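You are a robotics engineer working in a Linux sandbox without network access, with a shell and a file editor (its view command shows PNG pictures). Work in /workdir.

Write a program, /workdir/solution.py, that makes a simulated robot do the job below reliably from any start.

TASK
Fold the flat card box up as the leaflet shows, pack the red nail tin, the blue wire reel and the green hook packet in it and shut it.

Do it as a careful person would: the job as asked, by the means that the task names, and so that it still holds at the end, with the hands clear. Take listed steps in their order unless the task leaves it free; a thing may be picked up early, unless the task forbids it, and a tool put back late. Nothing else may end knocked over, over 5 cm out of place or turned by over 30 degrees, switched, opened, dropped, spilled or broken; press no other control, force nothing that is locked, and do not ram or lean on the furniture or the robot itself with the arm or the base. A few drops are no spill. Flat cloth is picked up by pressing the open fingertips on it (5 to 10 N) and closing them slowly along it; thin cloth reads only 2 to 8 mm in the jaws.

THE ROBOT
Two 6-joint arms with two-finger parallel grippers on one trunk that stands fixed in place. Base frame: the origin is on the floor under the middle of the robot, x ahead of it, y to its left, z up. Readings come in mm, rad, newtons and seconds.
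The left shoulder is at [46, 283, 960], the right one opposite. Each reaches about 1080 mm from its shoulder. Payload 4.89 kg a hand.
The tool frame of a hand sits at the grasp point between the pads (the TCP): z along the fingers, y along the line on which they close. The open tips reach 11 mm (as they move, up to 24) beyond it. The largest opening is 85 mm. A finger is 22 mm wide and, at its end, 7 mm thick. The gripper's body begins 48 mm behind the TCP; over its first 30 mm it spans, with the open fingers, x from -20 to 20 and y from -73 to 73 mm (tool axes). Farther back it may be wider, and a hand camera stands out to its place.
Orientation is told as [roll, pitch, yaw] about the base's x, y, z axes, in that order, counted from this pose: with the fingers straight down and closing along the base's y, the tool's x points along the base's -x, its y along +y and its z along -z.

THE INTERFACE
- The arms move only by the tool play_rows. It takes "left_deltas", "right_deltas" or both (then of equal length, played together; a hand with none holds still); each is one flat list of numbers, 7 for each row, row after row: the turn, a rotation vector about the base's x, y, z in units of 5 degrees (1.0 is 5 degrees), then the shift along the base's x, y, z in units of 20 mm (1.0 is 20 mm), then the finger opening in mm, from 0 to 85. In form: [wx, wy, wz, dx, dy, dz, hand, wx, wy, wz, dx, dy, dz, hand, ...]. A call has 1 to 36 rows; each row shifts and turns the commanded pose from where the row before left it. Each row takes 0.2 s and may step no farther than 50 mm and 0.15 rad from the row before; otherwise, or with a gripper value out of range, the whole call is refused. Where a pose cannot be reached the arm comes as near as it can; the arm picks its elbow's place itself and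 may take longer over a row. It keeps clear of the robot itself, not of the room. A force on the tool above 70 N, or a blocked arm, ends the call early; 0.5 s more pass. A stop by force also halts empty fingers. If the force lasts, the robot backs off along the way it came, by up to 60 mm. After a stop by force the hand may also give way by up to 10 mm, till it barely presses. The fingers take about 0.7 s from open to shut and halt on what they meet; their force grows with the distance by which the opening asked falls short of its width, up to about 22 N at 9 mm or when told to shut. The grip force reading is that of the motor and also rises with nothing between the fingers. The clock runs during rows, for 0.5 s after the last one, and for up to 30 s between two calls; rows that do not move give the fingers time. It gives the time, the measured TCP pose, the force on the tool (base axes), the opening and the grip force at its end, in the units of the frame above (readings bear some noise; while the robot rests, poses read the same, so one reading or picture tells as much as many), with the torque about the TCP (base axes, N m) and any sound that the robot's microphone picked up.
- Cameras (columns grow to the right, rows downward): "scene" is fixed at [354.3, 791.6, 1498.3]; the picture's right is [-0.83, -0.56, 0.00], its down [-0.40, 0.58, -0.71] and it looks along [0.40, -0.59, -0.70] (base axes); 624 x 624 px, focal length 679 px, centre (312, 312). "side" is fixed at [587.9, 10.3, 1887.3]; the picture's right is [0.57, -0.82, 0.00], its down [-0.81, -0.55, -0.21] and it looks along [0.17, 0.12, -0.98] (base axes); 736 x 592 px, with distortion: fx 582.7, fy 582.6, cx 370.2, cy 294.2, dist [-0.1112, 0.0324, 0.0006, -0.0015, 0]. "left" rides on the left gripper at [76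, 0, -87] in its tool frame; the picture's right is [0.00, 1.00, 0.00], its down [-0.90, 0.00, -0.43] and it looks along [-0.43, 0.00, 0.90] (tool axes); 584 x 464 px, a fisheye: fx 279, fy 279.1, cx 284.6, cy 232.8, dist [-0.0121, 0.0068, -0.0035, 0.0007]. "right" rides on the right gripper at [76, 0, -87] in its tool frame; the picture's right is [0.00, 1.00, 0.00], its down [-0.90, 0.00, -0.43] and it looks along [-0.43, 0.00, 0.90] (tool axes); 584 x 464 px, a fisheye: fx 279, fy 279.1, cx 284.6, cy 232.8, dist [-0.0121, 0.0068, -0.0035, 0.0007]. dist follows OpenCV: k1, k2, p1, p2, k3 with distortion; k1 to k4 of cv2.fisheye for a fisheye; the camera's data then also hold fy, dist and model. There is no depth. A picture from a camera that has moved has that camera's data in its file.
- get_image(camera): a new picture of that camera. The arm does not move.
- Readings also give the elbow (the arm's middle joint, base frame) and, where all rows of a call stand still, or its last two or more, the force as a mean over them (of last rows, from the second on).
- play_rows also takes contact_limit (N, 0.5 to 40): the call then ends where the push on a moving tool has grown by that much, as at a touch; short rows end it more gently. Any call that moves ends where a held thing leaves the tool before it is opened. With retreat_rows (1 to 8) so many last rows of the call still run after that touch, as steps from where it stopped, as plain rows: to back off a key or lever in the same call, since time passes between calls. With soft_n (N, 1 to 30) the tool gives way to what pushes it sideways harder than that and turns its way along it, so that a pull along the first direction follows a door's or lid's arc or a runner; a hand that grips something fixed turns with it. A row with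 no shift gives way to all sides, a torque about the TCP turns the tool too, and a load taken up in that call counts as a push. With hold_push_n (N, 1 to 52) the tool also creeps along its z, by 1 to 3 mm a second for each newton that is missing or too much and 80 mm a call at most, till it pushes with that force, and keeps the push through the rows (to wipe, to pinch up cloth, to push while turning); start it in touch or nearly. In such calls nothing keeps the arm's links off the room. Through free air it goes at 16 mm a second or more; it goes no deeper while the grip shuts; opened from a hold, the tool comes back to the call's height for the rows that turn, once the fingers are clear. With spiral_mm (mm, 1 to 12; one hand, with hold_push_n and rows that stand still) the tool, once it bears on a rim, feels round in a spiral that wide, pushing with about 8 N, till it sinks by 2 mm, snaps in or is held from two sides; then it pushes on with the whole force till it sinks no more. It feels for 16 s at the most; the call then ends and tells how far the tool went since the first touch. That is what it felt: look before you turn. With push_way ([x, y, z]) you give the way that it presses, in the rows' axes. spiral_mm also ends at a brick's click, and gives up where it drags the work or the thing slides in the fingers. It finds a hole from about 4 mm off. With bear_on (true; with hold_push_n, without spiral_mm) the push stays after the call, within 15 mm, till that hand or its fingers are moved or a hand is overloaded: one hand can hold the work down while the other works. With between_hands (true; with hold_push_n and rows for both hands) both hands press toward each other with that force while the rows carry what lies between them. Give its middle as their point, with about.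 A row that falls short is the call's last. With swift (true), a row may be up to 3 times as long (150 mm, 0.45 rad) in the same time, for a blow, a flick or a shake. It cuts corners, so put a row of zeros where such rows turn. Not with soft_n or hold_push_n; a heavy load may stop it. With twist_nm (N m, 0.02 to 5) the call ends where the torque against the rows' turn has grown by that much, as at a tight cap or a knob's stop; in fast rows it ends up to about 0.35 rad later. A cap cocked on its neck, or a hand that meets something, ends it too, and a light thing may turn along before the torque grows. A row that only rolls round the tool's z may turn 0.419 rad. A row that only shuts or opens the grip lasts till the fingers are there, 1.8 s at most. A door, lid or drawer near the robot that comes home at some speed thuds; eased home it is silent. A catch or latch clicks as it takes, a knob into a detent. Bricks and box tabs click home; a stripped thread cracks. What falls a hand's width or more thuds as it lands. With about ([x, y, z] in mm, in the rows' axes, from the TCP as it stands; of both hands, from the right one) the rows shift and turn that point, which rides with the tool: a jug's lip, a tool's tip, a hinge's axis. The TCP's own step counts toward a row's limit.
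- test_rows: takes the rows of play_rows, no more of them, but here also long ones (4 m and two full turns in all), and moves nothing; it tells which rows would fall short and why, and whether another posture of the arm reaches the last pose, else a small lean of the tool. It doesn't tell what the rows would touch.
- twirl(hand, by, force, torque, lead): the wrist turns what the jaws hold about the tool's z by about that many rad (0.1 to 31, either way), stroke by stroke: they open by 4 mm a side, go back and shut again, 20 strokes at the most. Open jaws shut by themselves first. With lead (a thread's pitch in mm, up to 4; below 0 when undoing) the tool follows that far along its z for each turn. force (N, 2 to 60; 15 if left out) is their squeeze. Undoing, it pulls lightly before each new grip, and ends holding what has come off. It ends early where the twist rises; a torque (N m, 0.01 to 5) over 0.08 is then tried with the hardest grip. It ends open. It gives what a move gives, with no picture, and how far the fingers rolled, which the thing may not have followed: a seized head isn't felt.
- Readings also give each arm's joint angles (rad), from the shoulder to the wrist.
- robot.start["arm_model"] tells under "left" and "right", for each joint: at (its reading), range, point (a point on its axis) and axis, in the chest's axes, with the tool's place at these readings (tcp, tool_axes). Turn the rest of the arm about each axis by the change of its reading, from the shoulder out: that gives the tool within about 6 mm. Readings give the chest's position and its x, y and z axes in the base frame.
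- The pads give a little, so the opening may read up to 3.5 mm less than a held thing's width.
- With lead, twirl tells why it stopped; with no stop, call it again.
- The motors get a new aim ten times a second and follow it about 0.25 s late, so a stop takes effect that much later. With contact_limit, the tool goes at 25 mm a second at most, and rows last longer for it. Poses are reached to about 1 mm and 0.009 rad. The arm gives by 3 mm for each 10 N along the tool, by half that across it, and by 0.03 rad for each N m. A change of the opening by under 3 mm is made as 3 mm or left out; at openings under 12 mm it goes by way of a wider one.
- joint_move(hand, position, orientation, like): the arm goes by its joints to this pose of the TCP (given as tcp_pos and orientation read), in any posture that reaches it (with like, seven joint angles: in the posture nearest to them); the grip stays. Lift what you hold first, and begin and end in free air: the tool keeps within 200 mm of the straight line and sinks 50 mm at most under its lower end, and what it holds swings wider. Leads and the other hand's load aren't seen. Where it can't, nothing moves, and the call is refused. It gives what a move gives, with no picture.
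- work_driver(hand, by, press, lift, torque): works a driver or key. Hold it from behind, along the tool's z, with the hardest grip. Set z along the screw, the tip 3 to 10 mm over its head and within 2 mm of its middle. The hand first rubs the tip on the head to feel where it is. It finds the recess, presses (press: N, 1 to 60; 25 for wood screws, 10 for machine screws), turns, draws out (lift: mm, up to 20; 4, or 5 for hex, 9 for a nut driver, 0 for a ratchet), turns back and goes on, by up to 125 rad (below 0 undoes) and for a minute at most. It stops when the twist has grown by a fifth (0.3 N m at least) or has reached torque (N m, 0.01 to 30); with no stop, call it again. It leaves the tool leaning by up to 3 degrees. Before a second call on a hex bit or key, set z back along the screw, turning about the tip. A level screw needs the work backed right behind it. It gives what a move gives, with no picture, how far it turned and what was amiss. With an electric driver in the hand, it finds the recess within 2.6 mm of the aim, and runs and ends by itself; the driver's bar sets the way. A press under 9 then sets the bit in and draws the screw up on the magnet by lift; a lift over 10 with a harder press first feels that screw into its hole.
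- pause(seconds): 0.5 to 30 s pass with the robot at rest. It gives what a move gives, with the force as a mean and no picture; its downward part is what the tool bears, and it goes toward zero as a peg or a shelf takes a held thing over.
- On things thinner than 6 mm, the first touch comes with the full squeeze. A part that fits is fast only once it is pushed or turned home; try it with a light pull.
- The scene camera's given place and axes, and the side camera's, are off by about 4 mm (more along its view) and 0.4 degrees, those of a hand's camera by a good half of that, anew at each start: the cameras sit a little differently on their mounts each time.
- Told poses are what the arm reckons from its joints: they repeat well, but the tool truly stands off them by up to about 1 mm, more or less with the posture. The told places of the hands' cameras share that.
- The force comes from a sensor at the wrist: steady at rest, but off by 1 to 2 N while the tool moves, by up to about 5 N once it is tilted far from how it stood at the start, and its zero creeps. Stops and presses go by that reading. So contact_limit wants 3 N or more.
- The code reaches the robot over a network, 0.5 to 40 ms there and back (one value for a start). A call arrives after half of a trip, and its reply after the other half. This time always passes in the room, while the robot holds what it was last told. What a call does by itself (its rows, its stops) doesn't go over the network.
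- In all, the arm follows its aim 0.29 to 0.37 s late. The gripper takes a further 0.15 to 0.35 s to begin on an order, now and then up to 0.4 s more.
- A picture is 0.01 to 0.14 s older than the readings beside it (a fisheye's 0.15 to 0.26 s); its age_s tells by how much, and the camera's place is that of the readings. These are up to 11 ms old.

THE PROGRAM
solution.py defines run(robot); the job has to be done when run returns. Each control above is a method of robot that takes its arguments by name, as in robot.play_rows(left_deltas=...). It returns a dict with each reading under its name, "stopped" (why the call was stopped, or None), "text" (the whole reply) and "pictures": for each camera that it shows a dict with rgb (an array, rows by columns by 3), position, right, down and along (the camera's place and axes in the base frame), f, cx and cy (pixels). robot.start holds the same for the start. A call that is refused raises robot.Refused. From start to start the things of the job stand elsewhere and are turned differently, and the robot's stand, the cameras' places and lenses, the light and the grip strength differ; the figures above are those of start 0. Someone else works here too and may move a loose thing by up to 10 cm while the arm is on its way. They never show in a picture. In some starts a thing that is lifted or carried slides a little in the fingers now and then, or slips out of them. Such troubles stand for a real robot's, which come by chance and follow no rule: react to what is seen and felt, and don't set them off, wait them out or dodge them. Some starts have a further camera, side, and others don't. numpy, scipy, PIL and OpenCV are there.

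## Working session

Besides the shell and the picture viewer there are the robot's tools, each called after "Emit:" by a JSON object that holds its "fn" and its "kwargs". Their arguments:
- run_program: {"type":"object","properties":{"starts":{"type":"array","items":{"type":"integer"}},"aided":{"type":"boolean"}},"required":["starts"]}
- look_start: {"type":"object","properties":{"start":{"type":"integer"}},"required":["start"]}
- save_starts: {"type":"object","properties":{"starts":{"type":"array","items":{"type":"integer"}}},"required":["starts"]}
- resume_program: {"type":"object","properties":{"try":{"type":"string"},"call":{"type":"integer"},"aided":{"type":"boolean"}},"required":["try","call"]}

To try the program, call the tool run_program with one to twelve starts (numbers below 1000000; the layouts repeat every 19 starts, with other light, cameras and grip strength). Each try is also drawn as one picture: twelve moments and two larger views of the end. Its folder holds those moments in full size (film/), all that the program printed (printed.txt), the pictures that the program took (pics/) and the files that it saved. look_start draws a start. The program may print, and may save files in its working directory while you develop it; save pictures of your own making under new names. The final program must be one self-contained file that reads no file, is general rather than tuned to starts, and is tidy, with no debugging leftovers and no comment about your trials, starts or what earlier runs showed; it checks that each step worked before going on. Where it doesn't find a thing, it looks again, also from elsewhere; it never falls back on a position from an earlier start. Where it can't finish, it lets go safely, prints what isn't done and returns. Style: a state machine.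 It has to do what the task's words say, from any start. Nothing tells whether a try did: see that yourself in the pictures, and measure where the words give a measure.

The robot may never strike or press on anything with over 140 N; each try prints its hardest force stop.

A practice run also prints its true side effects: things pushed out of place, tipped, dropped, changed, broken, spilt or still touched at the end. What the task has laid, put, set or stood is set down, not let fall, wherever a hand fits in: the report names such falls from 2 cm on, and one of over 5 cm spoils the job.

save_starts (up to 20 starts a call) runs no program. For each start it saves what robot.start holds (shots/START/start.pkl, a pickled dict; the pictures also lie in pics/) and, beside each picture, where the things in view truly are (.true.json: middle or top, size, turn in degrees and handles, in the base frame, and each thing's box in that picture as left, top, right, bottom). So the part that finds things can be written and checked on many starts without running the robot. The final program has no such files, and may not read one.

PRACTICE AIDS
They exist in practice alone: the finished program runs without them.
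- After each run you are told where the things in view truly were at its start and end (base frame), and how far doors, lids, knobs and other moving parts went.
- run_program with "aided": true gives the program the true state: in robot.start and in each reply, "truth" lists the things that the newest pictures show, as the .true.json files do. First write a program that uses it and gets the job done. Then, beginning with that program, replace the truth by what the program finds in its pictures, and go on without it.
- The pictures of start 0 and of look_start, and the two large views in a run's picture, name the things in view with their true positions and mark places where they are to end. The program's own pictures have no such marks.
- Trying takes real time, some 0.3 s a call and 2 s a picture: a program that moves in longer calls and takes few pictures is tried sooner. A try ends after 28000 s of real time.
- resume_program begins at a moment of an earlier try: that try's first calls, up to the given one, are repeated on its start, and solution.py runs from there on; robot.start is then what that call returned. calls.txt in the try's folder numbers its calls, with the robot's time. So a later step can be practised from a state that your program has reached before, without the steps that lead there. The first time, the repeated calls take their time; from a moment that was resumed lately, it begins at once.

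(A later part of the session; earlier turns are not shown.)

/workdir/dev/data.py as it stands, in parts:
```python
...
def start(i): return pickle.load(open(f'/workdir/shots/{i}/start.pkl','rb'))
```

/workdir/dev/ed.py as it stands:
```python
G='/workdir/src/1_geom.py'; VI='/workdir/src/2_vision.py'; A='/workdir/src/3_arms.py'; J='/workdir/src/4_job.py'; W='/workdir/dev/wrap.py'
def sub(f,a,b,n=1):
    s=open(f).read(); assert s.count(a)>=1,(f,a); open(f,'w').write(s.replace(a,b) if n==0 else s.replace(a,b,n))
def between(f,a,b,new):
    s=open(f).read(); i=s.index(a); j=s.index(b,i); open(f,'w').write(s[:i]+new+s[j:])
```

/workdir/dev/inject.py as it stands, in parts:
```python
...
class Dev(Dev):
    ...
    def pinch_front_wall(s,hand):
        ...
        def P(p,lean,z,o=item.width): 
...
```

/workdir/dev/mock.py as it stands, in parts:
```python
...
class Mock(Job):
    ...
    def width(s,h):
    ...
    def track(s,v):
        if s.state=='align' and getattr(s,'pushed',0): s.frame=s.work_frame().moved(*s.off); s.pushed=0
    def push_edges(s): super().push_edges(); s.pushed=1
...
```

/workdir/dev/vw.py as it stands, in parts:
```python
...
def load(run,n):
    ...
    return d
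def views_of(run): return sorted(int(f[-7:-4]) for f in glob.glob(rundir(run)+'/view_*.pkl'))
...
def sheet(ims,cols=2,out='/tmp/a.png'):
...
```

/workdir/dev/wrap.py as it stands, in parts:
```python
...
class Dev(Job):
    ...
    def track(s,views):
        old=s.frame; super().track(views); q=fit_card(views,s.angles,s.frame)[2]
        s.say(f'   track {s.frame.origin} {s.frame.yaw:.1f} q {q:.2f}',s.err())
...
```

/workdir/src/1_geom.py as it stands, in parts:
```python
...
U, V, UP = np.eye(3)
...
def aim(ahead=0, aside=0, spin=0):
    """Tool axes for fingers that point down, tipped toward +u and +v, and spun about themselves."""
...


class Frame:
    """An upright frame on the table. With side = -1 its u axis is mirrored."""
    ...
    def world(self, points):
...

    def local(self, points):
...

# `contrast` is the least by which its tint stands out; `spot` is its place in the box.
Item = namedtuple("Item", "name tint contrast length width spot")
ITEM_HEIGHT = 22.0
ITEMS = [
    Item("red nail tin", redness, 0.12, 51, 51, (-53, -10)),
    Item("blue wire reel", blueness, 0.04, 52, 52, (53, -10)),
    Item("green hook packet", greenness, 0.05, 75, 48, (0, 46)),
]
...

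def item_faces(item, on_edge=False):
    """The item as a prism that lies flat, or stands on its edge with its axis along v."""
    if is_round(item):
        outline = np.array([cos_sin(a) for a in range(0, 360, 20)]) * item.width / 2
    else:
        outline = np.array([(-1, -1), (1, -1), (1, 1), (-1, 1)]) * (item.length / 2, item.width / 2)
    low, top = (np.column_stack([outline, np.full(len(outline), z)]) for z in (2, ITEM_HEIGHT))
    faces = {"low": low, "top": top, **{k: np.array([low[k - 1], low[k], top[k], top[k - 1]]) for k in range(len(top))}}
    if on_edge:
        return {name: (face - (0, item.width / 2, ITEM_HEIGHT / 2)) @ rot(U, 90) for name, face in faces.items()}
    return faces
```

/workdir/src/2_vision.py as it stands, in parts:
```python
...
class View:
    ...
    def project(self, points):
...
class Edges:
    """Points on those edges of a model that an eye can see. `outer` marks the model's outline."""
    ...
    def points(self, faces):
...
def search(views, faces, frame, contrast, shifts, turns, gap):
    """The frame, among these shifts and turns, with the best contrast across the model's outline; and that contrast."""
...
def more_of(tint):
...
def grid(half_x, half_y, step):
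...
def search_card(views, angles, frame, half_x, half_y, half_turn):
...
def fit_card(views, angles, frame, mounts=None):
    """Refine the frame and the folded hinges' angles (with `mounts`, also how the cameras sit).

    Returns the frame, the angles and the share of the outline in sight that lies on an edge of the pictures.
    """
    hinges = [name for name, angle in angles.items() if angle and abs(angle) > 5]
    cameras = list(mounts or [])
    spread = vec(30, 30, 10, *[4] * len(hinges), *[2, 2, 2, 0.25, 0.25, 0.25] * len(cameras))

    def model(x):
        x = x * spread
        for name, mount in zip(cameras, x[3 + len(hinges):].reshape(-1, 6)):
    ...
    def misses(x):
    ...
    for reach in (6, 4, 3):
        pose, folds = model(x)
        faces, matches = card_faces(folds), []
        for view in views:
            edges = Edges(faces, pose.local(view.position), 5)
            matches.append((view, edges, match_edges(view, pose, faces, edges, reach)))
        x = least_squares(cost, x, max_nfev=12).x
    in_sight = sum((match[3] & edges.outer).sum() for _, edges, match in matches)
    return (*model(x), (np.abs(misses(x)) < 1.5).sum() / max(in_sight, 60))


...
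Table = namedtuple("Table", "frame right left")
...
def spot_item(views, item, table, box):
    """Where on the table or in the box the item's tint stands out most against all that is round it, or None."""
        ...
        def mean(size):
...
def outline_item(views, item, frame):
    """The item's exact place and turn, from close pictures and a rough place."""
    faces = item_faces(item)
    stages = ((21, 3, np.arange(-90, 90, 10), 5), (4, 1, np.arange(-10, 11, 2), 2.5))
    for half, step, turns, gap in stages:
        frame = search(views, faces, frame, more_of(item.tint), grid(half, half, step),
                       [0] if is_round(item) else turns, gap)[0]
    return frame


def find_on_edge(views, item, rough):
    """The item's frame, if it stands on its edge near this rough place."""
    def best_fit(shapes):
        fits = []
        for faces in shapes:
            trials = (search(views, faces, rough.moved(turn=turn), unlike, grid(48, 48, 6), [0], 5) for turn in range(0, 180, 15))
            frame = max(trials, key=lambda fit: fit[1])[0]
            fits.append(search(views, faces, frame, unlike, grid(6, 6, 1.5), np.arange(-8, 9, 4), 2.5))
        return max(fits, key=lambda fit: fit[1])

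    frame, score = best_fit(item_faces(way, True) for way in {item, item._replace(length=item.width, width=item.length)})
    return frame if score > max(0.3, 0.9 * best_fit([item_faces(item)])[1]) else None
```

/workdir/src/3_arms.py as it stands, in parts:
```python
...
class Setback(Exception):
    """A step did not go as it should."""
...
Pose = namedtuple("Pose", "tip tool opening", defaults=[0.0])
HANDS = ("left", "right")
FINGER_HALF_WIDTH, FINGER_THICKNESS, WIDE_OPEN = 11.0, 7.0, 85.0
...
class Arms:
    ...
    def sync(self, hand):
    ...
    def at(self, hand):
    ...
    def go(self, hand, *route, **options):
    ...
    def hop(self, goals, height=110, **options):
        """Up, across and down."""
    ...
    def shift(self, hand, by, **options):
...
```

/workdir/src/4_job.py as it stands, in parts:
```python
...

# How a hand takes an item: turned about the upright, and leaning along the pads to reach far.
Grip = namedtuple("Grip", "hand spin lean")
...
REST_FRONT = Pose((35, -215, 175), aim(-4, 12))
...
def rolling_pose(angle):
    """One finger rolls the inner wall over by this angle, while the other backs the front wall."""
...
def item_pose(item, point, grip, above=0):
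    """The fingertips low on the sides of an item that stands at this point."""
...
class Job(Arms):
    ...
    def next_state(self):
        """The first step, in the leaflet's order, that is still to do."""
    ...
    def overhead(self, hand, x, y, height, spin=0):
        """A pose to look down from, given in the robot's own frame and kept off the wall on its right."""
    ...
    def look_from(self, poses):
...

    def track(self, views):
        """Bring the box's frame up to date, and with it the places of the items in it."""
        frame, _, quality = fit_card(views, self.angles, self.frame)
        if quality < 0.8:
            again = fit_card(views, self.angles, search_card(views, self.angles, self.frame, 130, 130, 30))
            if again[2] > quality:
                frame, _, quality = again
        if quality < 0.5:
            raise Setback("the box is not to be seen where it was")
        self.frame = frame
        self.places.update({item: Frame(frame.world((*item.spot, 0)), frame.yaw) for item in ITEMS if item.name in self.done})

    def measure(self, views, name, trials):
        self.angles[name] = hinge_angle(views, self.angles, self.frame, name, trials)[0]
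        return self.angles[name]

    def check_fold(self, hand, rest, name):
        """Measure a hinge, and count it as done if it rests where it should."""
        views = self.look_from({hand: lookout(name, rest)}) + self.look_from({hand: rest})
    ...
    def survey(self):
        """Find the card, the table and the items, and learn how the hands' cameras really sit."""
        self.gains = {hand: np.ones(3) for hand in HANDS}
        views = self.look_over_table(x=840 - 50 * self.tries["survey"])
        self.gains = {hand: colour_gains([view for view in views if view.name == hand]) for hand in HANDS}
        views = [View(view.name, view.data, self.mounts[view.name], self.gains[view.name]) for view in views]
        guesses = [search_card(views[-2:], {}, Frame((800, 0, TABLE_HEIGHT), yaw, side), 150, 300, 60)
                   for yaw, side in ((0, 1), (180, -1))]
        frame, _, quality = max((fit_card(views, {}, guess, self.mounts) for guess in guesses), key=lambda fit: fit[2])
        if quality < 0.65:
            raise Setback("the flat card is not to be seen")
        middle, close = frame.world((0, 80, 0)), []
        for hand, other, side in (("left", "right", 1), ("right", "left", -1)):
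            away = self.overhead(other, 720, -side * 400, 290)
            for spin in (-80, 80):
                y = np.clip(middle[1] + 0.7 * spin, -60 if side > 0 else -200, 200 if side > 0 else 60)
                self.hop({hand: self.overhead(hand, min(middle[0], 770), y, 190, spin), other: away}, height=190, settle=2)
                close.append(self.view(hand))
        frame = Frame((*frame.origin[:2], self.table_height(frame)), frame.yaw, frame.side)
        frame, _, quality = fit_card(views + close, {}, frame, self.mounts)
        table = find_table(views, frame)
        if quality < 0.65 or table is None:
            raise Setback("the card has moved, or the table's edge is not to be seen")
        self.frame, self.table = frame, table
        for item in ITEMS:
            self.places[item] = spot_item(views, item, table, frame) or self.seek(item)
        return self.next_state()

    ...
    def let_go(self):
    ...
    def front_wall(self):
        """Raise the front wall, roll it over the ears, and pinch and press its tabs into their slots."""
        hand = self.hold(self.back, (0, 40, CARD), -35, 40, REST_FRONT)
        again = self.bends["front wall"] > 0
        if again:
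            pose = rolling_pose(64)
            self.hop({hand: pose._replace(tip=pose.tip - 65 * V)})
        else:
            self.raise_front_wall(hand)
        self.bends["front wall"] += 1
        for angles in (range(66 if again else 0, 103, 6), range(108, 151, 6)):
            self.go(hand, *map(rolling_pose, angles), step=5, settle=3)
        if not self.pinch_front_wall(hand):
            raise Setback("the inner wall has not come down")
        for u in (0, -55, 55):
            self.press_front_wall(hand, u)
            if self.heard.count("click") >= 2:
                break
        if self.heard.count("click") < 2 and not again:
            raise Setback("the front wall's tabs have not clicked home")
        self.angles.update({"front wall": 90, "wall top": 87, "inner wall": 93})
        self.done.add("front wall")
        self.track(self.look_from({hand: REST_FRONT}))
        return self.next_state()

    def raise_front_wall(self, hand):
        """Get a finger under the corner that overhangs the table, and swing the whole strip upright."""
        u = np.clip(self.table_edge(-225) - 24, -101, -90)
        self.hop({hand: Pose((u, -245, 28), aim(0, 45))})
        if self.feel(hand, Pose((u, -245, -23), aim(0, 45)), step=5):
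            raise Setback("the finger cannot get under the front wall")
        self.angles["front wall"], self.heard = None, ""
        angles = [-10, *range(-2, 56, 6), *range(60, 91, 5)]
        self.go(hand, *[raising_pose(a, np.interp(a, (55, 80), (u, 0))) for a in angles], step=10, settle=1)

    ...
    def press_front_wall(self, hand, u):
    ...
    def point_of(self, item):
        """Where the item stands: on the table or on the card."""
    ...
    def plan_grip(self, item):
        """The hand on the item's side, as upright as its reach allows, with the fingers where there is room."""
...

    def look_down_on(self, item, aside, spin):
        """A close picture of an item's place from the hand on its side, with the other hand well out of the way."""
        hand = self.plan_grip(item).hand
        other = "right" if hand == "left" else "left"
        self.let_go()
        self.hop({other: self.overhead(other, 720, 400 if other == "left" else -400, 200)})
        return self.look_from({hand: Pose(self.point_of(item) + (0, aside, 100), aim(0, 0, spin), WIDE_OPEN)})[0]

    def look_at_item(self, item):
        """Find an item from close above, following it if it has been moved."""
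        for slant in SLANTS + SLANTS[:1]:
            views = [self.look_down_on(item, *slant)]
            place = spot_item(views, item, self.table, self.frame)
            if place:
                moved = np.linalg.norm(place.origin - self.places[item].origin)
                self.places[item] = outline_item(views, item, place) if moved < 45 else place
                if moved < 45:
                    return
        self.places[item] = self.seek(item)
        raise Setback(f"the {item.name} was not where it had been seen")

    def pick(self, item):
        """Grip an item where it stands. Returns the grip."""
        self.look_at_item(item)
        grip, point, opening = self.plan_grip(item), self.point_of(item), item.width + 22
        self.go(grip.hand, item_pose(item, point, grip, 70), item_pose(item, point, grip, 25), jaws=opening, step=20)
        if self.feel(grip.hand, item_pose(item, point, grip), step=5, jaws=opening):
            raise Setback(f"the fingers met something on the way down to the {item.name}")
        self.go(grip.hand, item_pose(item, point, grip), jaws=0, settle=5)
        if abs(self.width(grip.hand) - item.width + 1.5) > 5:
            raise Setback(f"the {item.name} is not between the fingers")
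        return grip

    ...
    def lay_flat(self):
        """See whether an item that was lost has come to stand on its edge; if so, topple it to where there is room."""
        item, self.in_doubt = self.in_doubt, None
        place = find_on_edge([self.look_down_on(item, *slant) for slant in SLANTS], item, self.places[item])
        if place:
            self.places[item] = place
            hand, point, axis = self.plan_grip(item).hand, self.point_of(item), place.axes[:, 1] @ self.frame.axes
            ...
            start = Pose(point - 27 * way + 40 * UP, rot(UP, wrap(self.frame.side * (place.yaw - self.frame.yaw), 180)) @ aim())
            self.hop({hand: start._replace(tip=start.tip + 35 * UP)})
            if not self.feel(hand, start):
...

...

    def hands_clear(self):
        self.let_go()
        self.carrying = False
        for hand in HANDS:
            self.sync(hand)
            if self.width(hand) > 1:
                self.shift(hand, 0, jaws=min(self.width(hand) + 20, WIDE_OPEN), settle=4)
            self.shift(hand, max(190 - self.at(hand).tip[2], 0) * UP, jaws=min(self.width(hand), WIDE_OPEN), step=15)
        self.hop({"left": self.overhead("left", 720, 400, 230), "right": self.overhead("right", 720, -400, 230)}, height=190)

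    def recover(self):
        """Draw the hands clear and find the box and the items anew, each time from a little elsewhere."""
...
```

```bash
cd /workdir && for r in 0 5 8 13; do echo == $r; awk '/STATE (front_wall)/{f=1} f' runs/043_start$r/log.txt | { [ $r = 0 ] && cat || awk '/STATE pack/{f=1} f'; } | cut -c1-170 | sed -E 's/array|np.float64//g' | grep -v "track.*q 0.[89]\|track.*q 1"; done
```

```text
== 0
[125] STATE front_wall t 349.0
[138] INJECT pinch
[138] SETBACK the inner wall has not come down
[138] STATE recover t 392.2
[149]    track [724.  -26.3 739.4] -0.3 q 0.79 err 1.2 -0.3 -0.10
[149] STATE clear t 411.6
[152]    item red nail tin [ 708.4 -254.4] local [ -14.2 -228.2] ('err', ([ 2.4, -0.4]), '')
[163]    item red nail tin [ 726.8 -299.3] local [   4.4 -273. ] ('err', ([1.8, 0.7]), '')
[163] STATE align t 438.2
[166]    track [723.9 -26.4 739.4] -0.3 q 0.73 err 1.3 -0.3 0.01
[172] STATE align t 454.0
[175]    track [727.2  12.6 739.4] 0.0 q 0.71 err 1.2 -0.4 0.01
[175] STATE front_wall t 457.3
[181] SETBACK the box is not to be seen where it was
[181] STATE recover t 470.8
[191]    track [727.9  12.8 739.4] -0.1 q 0.78 err 0.9 -0.2 -0.05
[191] STATE front_wall t 486.1
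[197] SETBACK the box is not to be seen where it was
[197] STATE recover t 501.2
[207] STATE front_wall t 516.2
[213] SETBACK the box is not to be seen where it was
[213] STATE recover t 532.0
[223]    track [728.8  12.7 739.4] -0.1 q 0.79 err 1.7 -0.3 0.16
[228] END t 558.7
== 5
[191] STATE pack t 540.7
[198]    item red nail tin [ 761.4 -495.8] local [  52.5 -462.7] ('err', ([-0.6, -0.8]), '')
[201] SETBACK the red nail tin is not between the fingers
[201] STATE recover t 568.8
[211] STATE lay_flat t 582.1
[220] STATE pack t 600.8
[226]    item red nail tin [ 837.6 -456. ] local [ 127.5 -420.8] ('err', ([-0.4, -1. ]), '')
[232]    track [723.4 -30.4 739.8] -1.5 q 0.78 err 0.4 -0.4 0.46
[240]    item red nail tin [672.8 -36.4] local [-50.5  -7.3] ('err', ([ 0.8, -0.4]), '')
[240] STATE pack t 639.3
[240] INJECT edge
[246]    item blue wire reel [ 741.5 -347.5] local [  26.9 -315. ] ('err', ([-0.5, -0.5]), '')
[253]    tilt 90
[253] SETBACK injected
[253] STATE recover t 673.3
[264] STATE lay_flat t 687.9
[277] STATE pack t 716.8
[283]    item blue wire reel [ 741.  -392.3] local [  29.2 -359.9] ('err', ([-1. , -0.3]), '')
[289]    track [723.2 -31.5 739.8] -1.8 q 0.76 err 0.2 -1.6 0.12
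[297]    item blue wire reel [776.8 -44. ] local [ 54.  -10.7] ('err', ([-0.2,  0. ]), '')
[297] STATE pack t 751.8
[303]    item green hook packet [731.7 471.2] local [ -5.5 502.9] ('err', ([-0.3,  0.2]), (-1.0))
[317]    item green hook packet [724.5  13.8] local [ 0.9 45.6] ('err', ([ 0.5, -0.2]), (1.0))
[317] STATE inspect t 788.4
[323]    item red nail tin [671.9 -36.3] local [-50.2  -6.1] ('err', ([-0.1, -0.3]), '')
[326]    item blue wire reel [776.8 -44.5] local [ 54.8 -11.1] ('err', ([-0.2, -0.5]), '')
[329]    item green hook packet [725.3  14.2] local [ 1.5 46. ] ('err', ([1.3, 0.2]), (-1.0))
[329] STATE shut t 809.0
[354]    ! stopped in row 4 (left hand): the held thing left the tool; the commanded pose is now the measured one
[365]    measure lid: 90.0 score 61 true 92.4
[365] STATE stow t 893.6
[374] END t 912.7
== 8
[220] STATE pack t 592.2
[224]    track [677.1 -22.6 740.4] 0.9 q 0.68 err 1.1 -3.5 0.18
[227]    item red nail tin [ 668.7 -449.3] local [ -15.4 -426.5] ('err', ([ 0.7, -0.3]), '')
[241]    item red nail tin [623.7 -32.8] local [-52.7 -12.4] ('err', ([ 0.7, -0.8]), '')
[241] STATE pack t 638.3
[244]    track [676.5 -20.4 740.4] 0.9 q 0.75 err 0.5 -1.4 0.15
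[247]    item blue wire reel [ 837.  -326.4] local [ 155.7 -308.5] ('err', ([ 0. , -0.4]), '')
[253]    track [676.5 -20.4 740.4] 0.8 q 0.78 err 0.5 -1.4 0.35
[261]    item blue wire reel [728.8 -30.3] local [ 52.2 -10.7] ('err', ([ 0.8, -0.3]), '')
[261] STATE pack t 672.5
[261] INJECT shove
[264]    track [676.7 -20.  740.4] 1.0 q 0.77 err 0.7 -1.0 0.22
[273]    item green hook packet [676.2 533. ] local [-81.6 554.3] ('err', ([-1.8,  0. ]), (0.0))
[279]    track [769.  -16.8 740.4] 0.7 q 0.75 err -0.8 0.5 -0.00
[282]    SLID green hook packet [ 4.8 -0.6 10.4] tilt 0 touch 3.5
[287]    item green hook packet [766.6  28.1] local [-1.9 45. ] ('err', ([0.6, 0.1]), (-1.0))
[287] STATE align t 726.6
[296] STATE align t 744.4
[304] STATE align t 765.8
[307] STATE inspect t 768.8
[310]    track [666.3 -29.5 740.4] -0.8 q 0.76 err 0.3 -1.4 0.16
[313]    item red nail tin [593.5 -30.9] local [-72.8  -2.5] ('err', ([0.5, 0.1]), '')
[316]    item blue wire reel [717.2 -41.3] local [ 51.  -11.1] ('err', ([ 1.2, -1.3]), '')
[319]    item green hook packet [664.7  17.1] local [-2.3 46.5] ('err', ([0.7, 1.1]), (-1.0))
[319] STATE pack t 791.5
[322]    track [665.8 -30.  740.4] -0.9 q 0.79 err -0.2 -2.0 0.05
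[325]    item red nail tin [593.7 -31.8] local [-72.   -2.9] ('err', ([ 0.7, -0.8]), '')
[339]    item red nail tin [612.9 -37.7] local [-52.5 -10.1] ('err', ([0.9, 0.3]), '')
[339] STATE inspect t 825.0
[342]    track [666.7 -30.3 740.4] -0.8 q 0.78 err 0.7 -2.3 0.17
[345]    item red nail tin [613.  -37.7] local [-53.5  -8.1] ('err', ([1. , 0.3]), '')
[348]    item blue wire reel [716.7 -41.3] local [ 50.2 -10.3] ('err', ([ 0.7, -1.3]), '')
[351]    item green hook packet [664.8  16.8] local [-2.6 47.1] ('err', ([0.8, 0.8]), (1.0))
[351] STATE shut t 845.6
[354]    track [666.  -29.6 740.4] -0.9 q 0.76 err 0.0 -1.6 0.06
[376]    ! stopped in row 3 (left hand): the held thing left the tool; the commanded pose is now the measured one
[387]    measure lid: 90.5 score 54 true 91.9
[387] STATE stow t 927.6
[396] END t 946.7
== 13
[204] STATE pack t 566.9
[204] INJECT edgebox
[211]    item red nail tin [ 686.1 -326.4] local [  11.2 -304.7] ('err', ([0.1, 0.6]), '')
[219]    tilt 87
[219] SETBACK injected
[219] STATE recover t 616.4
[230] STATE lay_flat t 631.1
[243] STATE pack t 662.0
[246]    track [676.7 -21.4 740. ] -0.2 q 0.79 err -0.3 1.2 0.08
[249]    item red nail tin [654.1   6.8] local [-22.7  28.1] ('err', ([0.1, 1.8]), '')
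[250]    ! left hand out of reach, approached as far as the arm can: row 19 (row 19: the arm would meet the other arm; short by 6.0 mm and 0.0 rad)
[250]    ! stopped in row 20 (left hand): the force on the tool passed its limit at 79 N (the readings are from after the stop) (hand on the other arm); the commanded pos
[250] SETBACK stopped in row 20 (left hand): the force on the tool passed its limit at 79 N (the readings are from after the stop) (hand on the other arm); the commanded 
[250] STATE recover t 676.1
[261] STATE lay_flat t 692.2
[270] STATE pack t 709.5
[276]    item red nail tin [654.4   5.2] local [-21.6  25.9] ('err', ([0.4, 0.2]), '')
[285]    SLID red nail tin [0.6 0.1 6.8] tilt 179 touch 8.3
[290]    item red nail tin [623.  -30.7] local [-53.5  -8.8] ('err', ([-1. ,  1.3]), '')
[290] STATE pack t 748.1
[296]    item blue wire reel [ 977.8 -236.2] local [ 302.5 -213.7] ('err', ([9.8, 1.8]), '')
[305]    SLID blue wire reel [-7.8 -0.1  6.5] tilt 0 touch 7.9
[310]    item blue wire reel [721.8 -29.8] local [46.4 -9.3] ('err', ([0.8, 0.2]), '')
[310] STATE pack t 784.6
[313]    track [676.7 -22.  740. ] -0.2 q 0.77 err -0.3 0.6 0.06
[316]    item green hook packet [697.1 499.4] local [ 18.7 521.5] ('err', ([-0.9,  1.4]), (0.0))
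[331]    item green hook packet [678.1  24.9] local [ 1.6 46.1] ('err', ([2.1, 0.9]), (-1.0))
[331] STATE inspect t 826.7
[337]    item red nail tin [623.4 -31.3] local [-53.   -9.7] ('err', ([-0.6,  0.7]), '')
[340]    item blue wire reel [721.5 -29.5] local [45.1 -7.6] ('err', ([0.5, 0.5]), '')
[343]    item green hook packet [676.7  25. ] local [ 0.1 46.8] ('err', ([0.7, 1. ]), (1.0))
[343] STATE shut t 848.0
[368]    ! stopped in row 3 (left hand): the held thing left the tool; the commanded pose is now the measured one
[379]    measure lid: 90.5 score 77 true 93.7
[379] STATE stow t 931.5
[388] END t 949.8
```

```bash
cd /workdir && grep "track\|survey" runs/043_start0/log.txt | head -24 | cut -c1-200 | sed -E 's/array|np.float64//g' | awk 'NR<6 || NR%3==0'; cd dev; python3 vw.py 43_0 149 175 181 191
```

```text
[0] STATE survey t 0.0
[17]    survey [812.1  52.2 739.4] -4.6 err 0.8 0.1 0.00 table [658.1   0.  739.4] 0.0 ((-463.77), (724.77)) [([11.1, -0.8]), ([ 3. , -1.1]), ([ -9.2, -21.9])]
[20]    track [812.3  51.7 739.4] -4.6 q 0.92 err 1.0 -0.3 -0.01
[29]    track [753.7  21.2 739.4] -2.3 q 0.92 err 0.9 -0.4 -0.02
[37]    track [721.3  20.  739.4] 0.1 q 0.94 err 0.8 0.1 -0.02
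[43]    track [721.7  20.7 739.4] 0.1 q 0.87 err 1.0 0.8 -0.05
[63]    track [722.9  20.5 739.4] -0.0 q 0.85 err 0.9 0.6 -0.04
[78]    track [725.6  20.8 739.4] 0.4 q 0.80 err 0.7 0.8 -0.04
[98]    track [725.7  21.5 739.4] -0.2 q 0.78 err 1.0 0.7 0.05
[115]    track [727.2  20.7 739.4] -0.2 q 0.87 err 1.3 -0.1 0.09
[125]    track [727.1  20.4 739.4] -0.2 q 0.91 err 1.0 -0.4 0.03
[166]    track [723.9 -26.4 739.4] -0.3 q 0.73 err 1.3 -0.3 0.01
149 right recover {'front wall': 45.4, 'wall top': 56.0, 'inner wall': 25.1, 'far side': 90.0, 'far front ear': 89.1, 'far back ear': 90.2, 'near side': 90.0, 'near front ear': 89.2, 'near back ear': 90.2}
175 left align {'front wall': 42.3, 'wall top': 56.3, 'inner wall': 25.6, 'far side': 90.0, 'far front ear': 89.1, 'far back ear': 90.2, 'near side': 90.1, 'near front ear': 89.2, 'near back ear': 90.2}
181 right front_wall {'front wall': 42.3, 'wall top': 56.3, 'inner wall': 25.6, 'far side': 90.0, 'far front ear': 89.1, 'far back ear': 90.2, 'near side': 90.1, 'near front ear': 89.2, 'near back ear': 90.2}
191 right recover {'front wall': 42.3, 'wall top': 56.3, 'inner wall': 25.6, 'far side': 90.0, 'far front ear': 89.1, 'far back ear': 90.2, 'near side': 90.1, 'near front ear': 89.2, 'near back ear': 90.2}
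```

View /tmp/a.png

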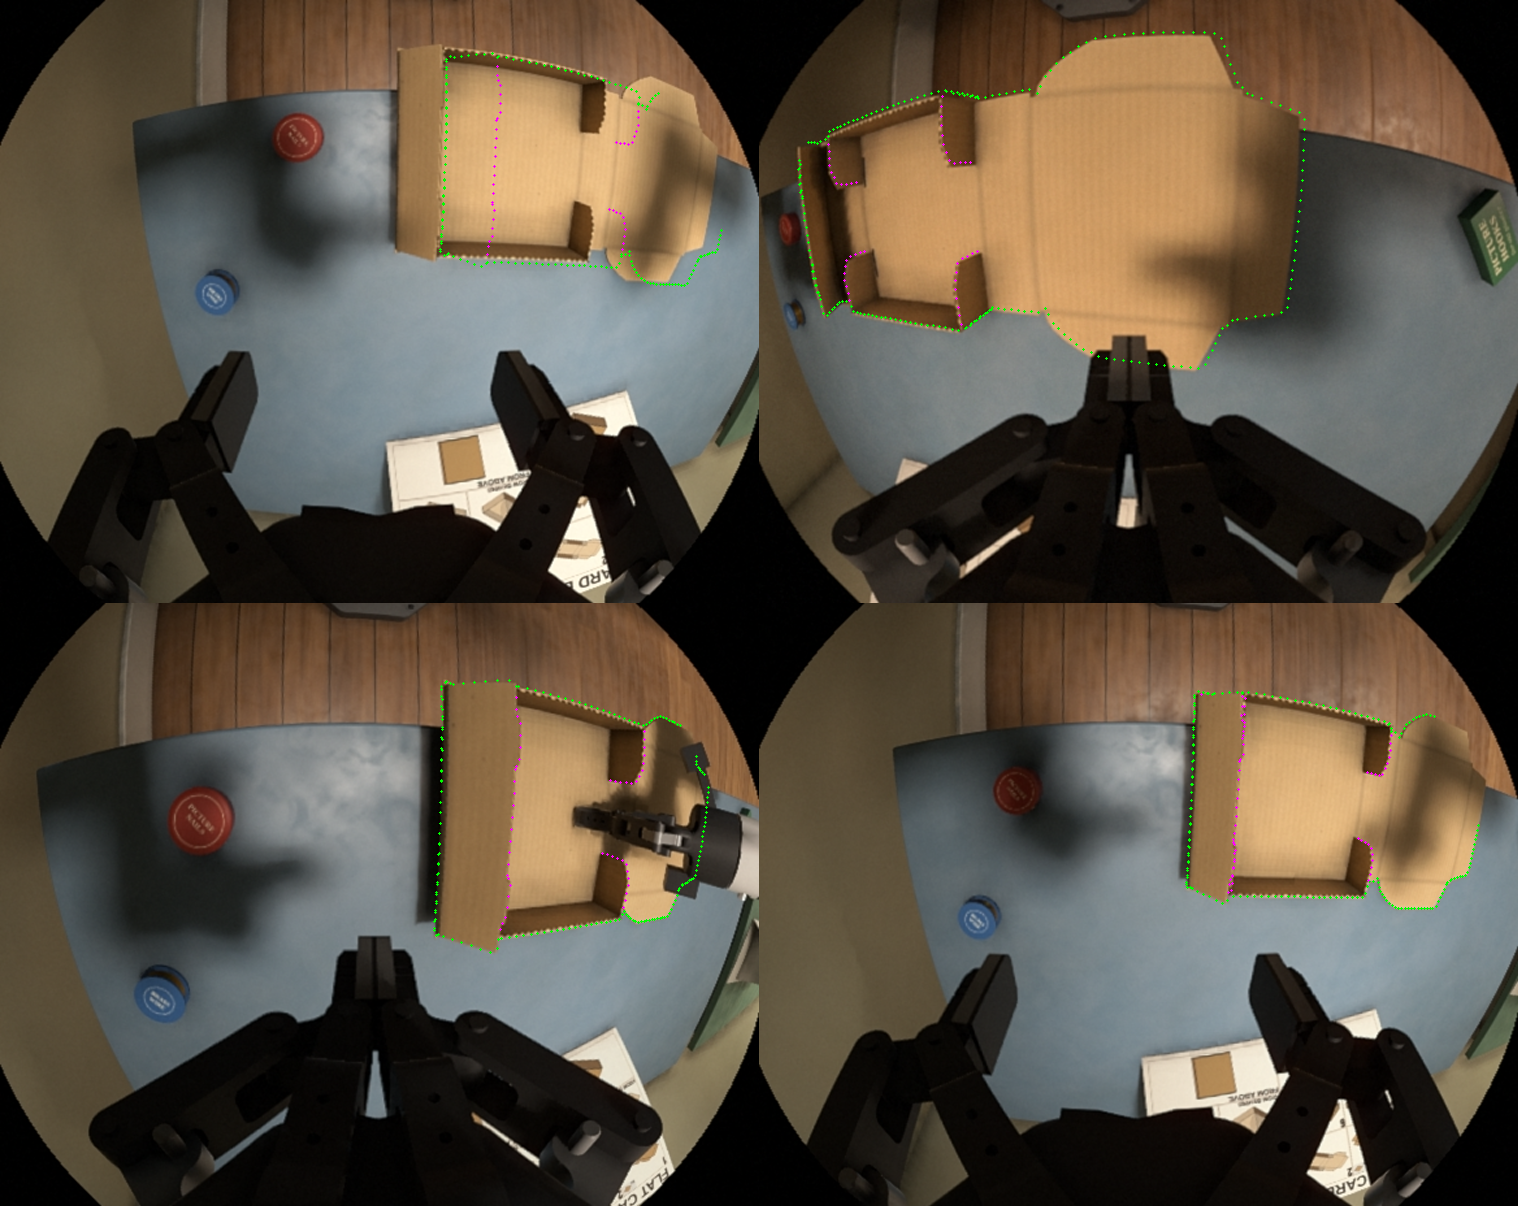

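```bash
cd /workdir/dev && cat > t9.py <<'EOF'
from vw import *
for n in (181,197,213):
    d=load('43_0',n); a=dict(d['job']['angles']); T=d['allT']['flat card box']['centre']
    for extra in ({},{"front wall":45,"wall top":56,"inner wall":40},{"front wall":45,"wall top":30,"inner wall":10},{"front wall":45,"wall top":56,"inner wall":60}):
        f,ang,q=fit_card([d['view']],{**a,**extra},d['frame']); print(n,list(extra.values()),f.origin[:2]-T[:2],round(f.yaw,1),round(q,2))
d=load('43_13',296); v=d['view']; it=ITEMS[1]; T=d['allT'][it.name]; print(T['centre'],v.position)
tb=Table(Frame(*d['job']['table'][0]),*d['job']['table'][1:]); p=spot_item([v],it,tb,d['frame']); f=outline_item([v],it,p); print(p.origin,f.origin)
im=cv2.resize(np.asarray(v.data['rgb']),None,fx=5,fy=5,interpolation=cv2.INTER_CUBIC)
for fr,c in((f,(255,0,255)),(Frame((*T['centre'][:2],740)),(0,255,0))):
    fa=item_faces(it); e=Edges(fa,fr.local(v.position),6); P=v.project(fr.world(e.points(fa)))
    for q in P[e.outer]: cv2.circle(im,tuple(np.round((q+.5)*5-.5).astype(int)),1,c,-1)
x,y=(P.mean(0)*5).astype(int); sheet([im[max(y-300,0):y+300,max(x-400,0):x+400]])
EOF
python3 t9.py
```

```text
181 [] [0.9 1. ] -0.0 0.47
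181 [45, 56, 40] [1.1 1. ] -0.0 0.77
181 [45, 30, 10] [1.5 1.2] 0.1 0.55
181 [45, 56, 60] [1.  0.7] -0.0 0.69
197 [] [ 0.8 -0.7] -0.2 0.47
197 [45, 56, 40] [1.5 1. ] -0.0 0.78
197 [45, 30, 10] [ 1.3 -0.8] -0.1 0.54
197 [45, 56, 60] [ 0.9 -0.8] -0.1 0.68
213 [] [ 0.9 -0.2] -0.3 0.49
213 [45, 56, 40] [ 1.8 -0.2] -0.1 0.77
213 [45, 30, 10] [1.8 2. ] -0.1 0.56
213 [45, 56, 60] [ 1.2 -0.3] -0.2 0.68
[968.0, -238.0, 751.0] [ 844.7 -243.9  934.7]
[ 972.8 -233.2  740. ] [ 977.8 -236.2  740. ]
```

View /tmp/a.png

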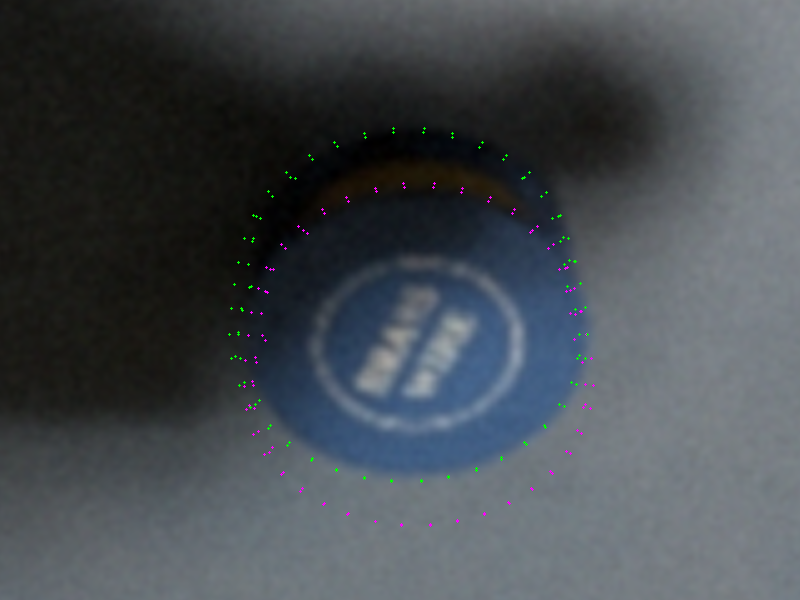

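```bash
cd /workdir && cat dev/t5.py | head -40; cd dev; python3 t5.py 43_13 43_8 43_5 42_12 42_14 37_7 37_9 37_10 37_11 2>&1 | tail -12 | cut -c1-260
```

```text
from vw import *
import re
for run in sys.argv[1:]:
    out=[]
    for n in views_of(run):
        d=load(run,n)
        if d['state'] not in('pack','clear','shut') or d['camera'] not in HANDS: continue
        t=d['job']['table']; tb=Table(Frame(*t[0]),*t[1:]); v=d['view']
        for it in ITEMS:
            T=d['allT'].get(it.name); c=np.array(T['centre'],float); close=np.linalg.norm(c-v.position)<225 and it.name in d['T']
            if not close and d['state']!='shut': continue
            p=spot_item([v],it,tb,d['frame'])
            if d['state']=='shut': out.append(f'[{n}{it.name[0]} '+('-' if p is None else '%d'%np.linalg.norm(p.origin[:2]-c[:2]))+']'); continue
            if p is None: out.append(f'{n}{it.name[0]}:NONE'); continue
            o=outline_item([v],it,p); e=np.linalg.norm(p.origin[:2]-c[:2]),np.linalg.norm(o.origin[:2]-c[:2])
            if e[0]>8 or e[1]>2.2: out.append(f'{n}{it.name[0]}:{e[0]:.0f}/{e[1]:.1f}')
    print(run,*out)
43_13 25r:10/12.4 219r:4/9.3 281r:43/55.0 284r:43/55.1 296b:7/9.9 302r:14/28.6 302b:42/49.2 304r:12/26.0 304b:51/47.7 310r:NONE 316g:14/1.7 321b:11/12.1 321g:28/46.9 324b:12/16.2 324g:29/47.8 331b:4/11.8 331g:16/2.3 [345r 3] [345b 7] [345g 11] [346r 1] [346b 1
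43_8 20b:18/0.5 25r:NONE 25b:13/26.2 31b:15/0.4 34g:15/1.5 39g:15/25.6 45g:12/1.3 233r:NONE 235r:NONE 253b:44/24.7 255b:46/43.8 273g:12/1.8 278g:28/53.7 281g:26/25.7 287g:13/0.6 331r:NONE 333r:NONE [353r 3] [353b 5] [353g 10] [354r -] [354b 15] [354g 13] [360r
43_5 226b:5/6.4 232r:NONE 234r:NONE 289b:33/38.9 291b:NONE 303g:13/0.4 308r:3/2.3 308g:26/51.1 311r:3/2.5 311g:24/50.9 317g:13/0.6 [331r 4] [331b 5] [331g 10] [332r -] [332b 16] [332g 7] [338r -] [338b 16] [338g 7] [362r -] [362b -] [362g -] [363r -] [363b -] 
42_12 20g:16/0.7 25g:14/27.9 31g:15/0.6 212r:10/2.2 218r:NONE 220r:NONE 226r:4/2.3 232b:19/2.1 238b:NONE 240b:NONE 252g:14/0.6 257r:5/2.9 257b:16/39.9 257g:29/29.7 260r:5/2.9 260b:15/39.2 260g:29/28.7 272b:10/1.7 272g:18/1.0 [274r 4] [274b 5] [274g 11] [275r -
42_14 20r:10/1.3 25r:6/12.2 25b:24/14.7 31r:8/1.1 31b:NONE 237b:NONE 243r:NONE 245r:NONE 251r:3/2.4 263b:47/49.9 265b:44/40.3 271r:3/2.3 277g:11/1.6 282r:5/2.9 282g:27/52.0 285r:5/3.1 285g:27/26.4 291r:6/3.1 291g:14/1.1 297r:2/2.3 297b:11/1.5 297g:18/1.0 [299r
37_7 20g:15/0.7 30g:12/0.4 224r:10/1.4 240b:10/1.6 256g:12/0.6 275g:11/0.5 285g:11/2.0 291g:18/1.0 [293r 5] [293b 3] [293g 11] [294r -] [294b 16] [294g 10] [300r -] [300b 15] [300g 10] [324r -] [324b -] [324g -] [325r -] [325b -] [325g -] [327r -] [327b -] [32
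37_9 20b:18/0.3 244g:12/0.3 254g:12/1.5 260b:8/1.1 260g:18/1.4 [262r 4] [262b 1] [262g 9] [263r -] [263b 15] [263g 10] [269r -] [269b 15] [269g 10] [293r -] [293b -] [293g -] [294r -] [294b -] [294g -] [296r -] [296b -] [296g -]
37_10 20g:12/1.4 231b:10/1.6 247g:13/1.9 257g:13/1.2 263r:1/2.4 263g:16/2.6 [265r 2] [265b 1] [265g 9] [266r -] [266b 19] [266g 11] [272r -] [272b 18] [272g 11] [296r -] [296b -] [296g -] [297r -] [297b -] [297g -] [299r -] [299b -] [299g -]
37_11 20r:6/3.2 30r:5/3.1 239r:6/2.8 249r:5/3.4 255b:3/2.7 265b:3/3.0 271g:10/2.0 281g:9/2.6 284r:5/3.3 287b:8/3.6 287g:20/2.8 [289r 6] [289b 3] [289g 3] [290r -] [290b 16] [290g 14] [296r -] [296b 16] [296g 10] [320r -] [320b -] [320g -] [321r -] [321b -] [32
```

```bash
cd /workdir/dev && cat > t10.py <<'EOF'
from vw import *
import re,vw
rows=[]
for r in sorted(glob.glob('/workdir/runs/0[34]*')):
    if int(r.split('/')[-1][:3])<36: continue
    run=r.split('/')[-1][:3]+'_'+r.split('start')[1]
    for l in open(r+'/log.txt'):
        m=re.match(r'\[(\d+)\]\s+item (\w+)',l)
        if not m or m.group(2)!='blue': continue
        try: d=load(run,int(m.group(1)))
        except Exception: continue
        it=ITEMS[1]; t=d['job']['table']; tb=Table(Frame(*t[0]),*t[1:]); v=d['view']; c=np.array(d['allT'][it.name]['centre'],float)
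        p=spot_item([v],it,tb,d['frame'])
        if p is None: continue
        e=[]
        for low in (2,12,19):
            faces={k:np.where(f[:,2:]<5,f*(1,1,0)+(0,0,low),f) for k,f in item_faces(it).items()}; fr=p
            for half,step,gap in((21,3,5),(4,1,2.5)): fr=search([v],faces,fr,more_of(it.tint),grid(half,half,step),[0],gap)[0]
            e.append(np.linalg.norm(fr.origin[:2]-c[:2]))
        rows.append(e)
R=np.array(rows); print(len(R),R.mean(0),np.percentile(R,90,axis=0),R.max(0))
EOF
python3 t10.py
```

```text
Traceback (most recent call last):
  File "/workdir/dev/t10.py", line 7, in <module>
    for l in open(r+'/log.txt'):
             ~~~~^^^^^^^^^^^^^^
FileNotFoundError: [Errno 2] No such file or directory: '/workdir/runs/040_start6/log.txt'
```

```bash
cd /workdir/dev && sed -i "s/    if int(r.split('\/')\[-1\]\[:3\])<36: continue/    if int(r.split('\/')[-1][:3])<36 or not glob.glob(r+'\/log.txt'): continue/" t10.py && python3 t10.py
```

```text
55 [1.4 1.4 1.4] [2.2 2.2 2.7] [9.9 5.1 4. ]
```

```bash
cd /workdir/dev && cat > t11.py <<'EOF'
from vw import *
SH={"flat": (0, 0, 0), "raised": (45, 10, 10), "rolled": (45, 56, 40), "home": (90, 87, 93)}
def cls(run,n):
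    d=load(run,n); a=dict(d['job']['angles'])
    return round(d['true'].get('front wall',-1)),[round(fit_card([d['view']],{**a,**dict(zip(("front wall", "wall top", "inner wall"),s))},d['frame'])[2],2) for s in SH.values()]
for n in (181,197,213): print(cls('43_0',n))
for run in '43_5 43_8 43_13 42_12 42_14 37_7 37_11 36_16'.split():
    N=[n for n in views_of(run) if load(run,n)['state']=='front_wall']; print(run,[cls(run,n) for n in (N[0],N[-1])])
EOF
python3 t11.py | sed 's/np.float64//g'
```

```text
(42, [(0.41), (0.51), (0.77), (0.45)])
(42, [(0.41), (0.56), (0.78), (0.44)])
(42, [(0.43), (0.55), (0.77), (0.45)])
43_5 [(0, [(0.81), (0.58), (0.47), (0.7)]), (90, [(0.55), (0.41), (0.51), (0.86)])]
43_8 [(0, [(0.81), (0.53), (0.51), (0.75)]), (90, [(0.49), (0.45), (0.49), (0.81)])]
43_13 [(0, [(0.78), (0.57), (0.48), (0.76)]), (90, [(0.51), (0.36), (0.54), (0.83)])]
42_12 [(0, [(0.81), (0.57), (0.49), (0.71)]), (90, [(0.51), (0.48), (0.5), (0.81)])]
42_14 [(0, [(0.82), (0.57), (0.48), (0.72)]), (90, [(0.54), (0.46), (0.56), (0.84)])]
37_7 [(0, [(0.82), (0.53), (0.49), (0.73)]), (90, [(0.46), (0.49), (0.49), (0.8)])]
37_11 [(0, [(0.82), (0.56), (0.49), (0.73)]), (90, [(0.55), (0.47), (0.5), (0.86)])]
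36_16 [(0, [(0.86), (0.47), (0.5), (0.74)]), (90, [(0.54), (0.47), (0.51), (0.88)])]
```

```bash
cd /workdir && PYTHONPATH=dev python3 - <<'EOF'
from ed import *
# fit_card returns frame and quality
sub(VI,'''    """Refine the frame and the folded hinges' angles (with `mounts`, also how the cameras sit).

    Returns the frame, the angles and the share of the outline in sight that lies on an edge of the pictures.''','''    """Refine the frame, letting the folded hinges give a little (with `mounts`, also how the cameras sit).

    Returns the frame and the share of the outline in sight that lies on an edge of the pictures.''')
sub(VI,"return (*model(x), (np.abs(misses(x)) < 1.5).sum() / max(in_sight, 60))","return model(x)[0], (np.abs(misses(x)) < 1.5).sum() / max(in_sight, 60)")
sub(J,"frame, _, quality = max((fit_card(views, {}, guess, self.mounts) for guess in guesses), key=lambda fit: fit[2])","frame, quality = max((fit_card(views, {}, guess, self.mounts) for guess in guesses), key=lambda fit: fit[1])")
sub(J,"frame, _, quality = fit_card(views + close","frame, quality = fit_card(views + close")
sub(W,"s.angles,s.frame)[2]","s.angles,s.frame)[1]")
between(J,"    def track(self","    def measure",'''    def track(self, views):
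        """Bring the box's frame up to date, the places of the items in it and, if it is unknown, the front wall's shape."""
        shapes = FRONT_WALL_SHAPES if self.angles.get("front wall", 0) is None else [{}]

        def fits_near(start):
            return [(*fit_card(views, {**self.angles, **shape}, start), shape) for shape in shapes]

        fits = fits_near(self.frame)
        if max(fit[1] for fit in fits) < 0.8:
            fits += fits_near(search_card(views, self.angles, self.frame, 130, 130, 30))
        frame, quality, shape = max(fits, key=lambda fit: fit[1])
        if quality < 0.5:
            raise Setback("the box is not to be seen where it was")
        self.frame = frame
        self.angles.update(shape)
        self.places.update({item: Frame(frame.world((*item.spot, 0)), frame.yaw) for item in ITEMS if item.name in self.done})

''')
sub(J,'''# How a hand takes an item''','''# The front wall at rest: flat, sprung back from upright, sprung back from rolled over, and locked.
FRONT_WALL_SHAPES = [dict(zip(("front wall", "wall top", "inner wall"), angles))
                     for angles in ((0, 0, 0), (45, 10, 10), (45, 56, 40), (90, 87, 93))]

# How a hand takes an item''')
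between(J,'''        again = self.bends["front wall"] > 0''',"    def raise_front_wall",'''        raised, self.angles["front wall"] = self.angles.get("front wall"), None
        if raised:
            pose = rolling_pose(64)
            self.hop({hand: pose._replace(tip=pose.tip - 65 * V)})
        else:
            self.raise_front_wall(hand)
        for angles in (range(66 if raised else 0, 103, 6), range(108, 151, 6)):
            self.go(hand, *map(rolling_pose, angles), step=5, settle=3)
        if not self.pinch_front_wall(hand):
            raise Setback("the inner wall has not come down")
        for u in (0, -55, 55):
            self.press_front_wall(hand, u)
            if self.heard.count("click") >= 2:
                break
        self.track(self.look_from({hand: REST_FRONT}))
        if self.angles["front wall"] == 90 and (self.heard.count("click") >= 2 or raised == 90):
            self.done.add("front wall")
        return self.next_state()

''')
sub(J,'''        self.angles["front wall"], self.heard = None, ""
''','''        self.heard = ""
''')
# reel outline
sub(G,'''# `contrast` is the least by which its tint stands out; `spot` is its place in the box.
Item = namedtuple("Item", "name tint contrast length width spot")''','''# `contrast` is the least by which its tint stands out, `tinted_from` the height at which the tint begins on its sides,
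# and `spot` its place in the box.
Item = namedtuple("Item", "name tint contrast tinted_from length width spot")''')
sub(G,"redness, 0.12, 51","redness, 0.12, 2, 51"); sub(G,"blueness, 0.04, 52","blueness, 0.04, 16, 52"); sub(G,"greenness, 0.05, 75","greenness, 0.05, 2, 75")
sub(G,"def item_faces(item, on_edge=False):","def item_faces(item, bottom=2, on_edge=False):")
sub(G,"for z in (2, ITEM_HEIGHT))","for z in (bottom, ITEM_HEIGHT))")
sub(VI,"    faces = item_faces(item)\n","    faces = item_faces(item, item.tinted_from)\n")
sub(VI,"item_faces(way, True)","item_faces(way, on_edge=True)")
# one hand at a time over an item
between(J,"    def look_down_on","    def look_at_item",'''    def make_way(self, hand):
        """Take the other hand well out of this one's way."""
        self.let_go()
        other, y = ("right", -400) if hand == "left" else ("left", 400)
        away = self.overhead(other, 720, y, 200)
        if np.linalg.norm(self.at(other).tip - away.tip) > 20:
            self.hop({other: away})

    def look_down_on(self, item, aside, spin):
        hand = self.plan_grip(item).hand
        self.make_way(hand)
        return self.look_from({hand: Pose(self.point_of(item) + (0, aside, 100), aim(0, 0, spin), WIDE_OPEN)})[0]

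''')
sub(J,'''        self.go(grip.hand, item_pose(item, point, grip, 70), item_pose(item, point, grip, 25), jaws=opening, step=20)''','''        self.make_way(grip.hand)
        self.go(grip.hand, item_pose(item, point, grip, 70), item_pose(item, point, grip, 25), jaws=opening, step=20)''')
sub(J,'''            self.hop({hand: start._replace(tip=start.tip + 35 * UP)})''','''            self.make_way(hand)
            self.hop({hand: start._replace(tip=start.tip + 35 * UP)})''')
between(J,"    def hands_clear","        self.hop({\"left\": self.overhead(\"left\", 720, 400, 230)",'''    def hands_clear(self):
        """Open and raise the hands, last the one that holds the card down."""
        holder, self.carrying = self.holder and self.holder[0], False
        for hand in sorted(HANDS, key=lambda hand: hand == holder):
            if hand == holder:
                self.let_go()
            self.sync(hand)
            if self.width(hand) > 1:
                self.shift(hand, 0, jaws=min(self.width(hand) + 20, WIDE_OPEN), settle=4)
            self.shift(hand, max(190 - self.at(hand).tip[2], 0) * UP, jaws=min(self.width(hand), WIDE_OPEN), step=15)
''')
EOF
grep -n 'bends' src/4_job.py; ./D "$(cat dev/inject.py)
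FAULTS={-1:('pinch','tuck')}; RESUME=('043_start0',125)"; sed -i "s/if s.state=='align' and getattr/if s.angles.get('front wall',0) is None: s.angles.update(FRONT_WALL_SHAPES[-1])\n        if s.state=='align' and getattr/" dev/mock.py; python3 dev/mock.py | cut -c1-150
```

```text
140:        self.done, self.bends, self.tries = set(), Counter(), Counter()
167:        misplaced = not self.bends["back wall"] and not self.aligned()
243:        for ear in carried_by(name)[1:]:        # folding a side far over bends its ears back
457:        self.bends[name] += angle > 40
458:        past = min(crease.past + 7 * self.bends[name], 168)
710:            if not self.bends["back wall"]:
739:        self.bends["back wall"] += 1
11 (5, 22) {'align': '8 right [172 -40  90]'} 
11 (5, -22) {'align': '8 right [172 -40  90]'} 
m-1 (5, 22) {} Setback at clear: there is no free place for the blue wire reel.
Setback at clear: there is no free place for the blue wire reel.
Setback at clear: th
m-1 (5, -22) {} Setback at clear: there is no free place for the blue wire reel.
Setback at clear: there is no free place for the blue wire reel.
Setback at clear: th
```

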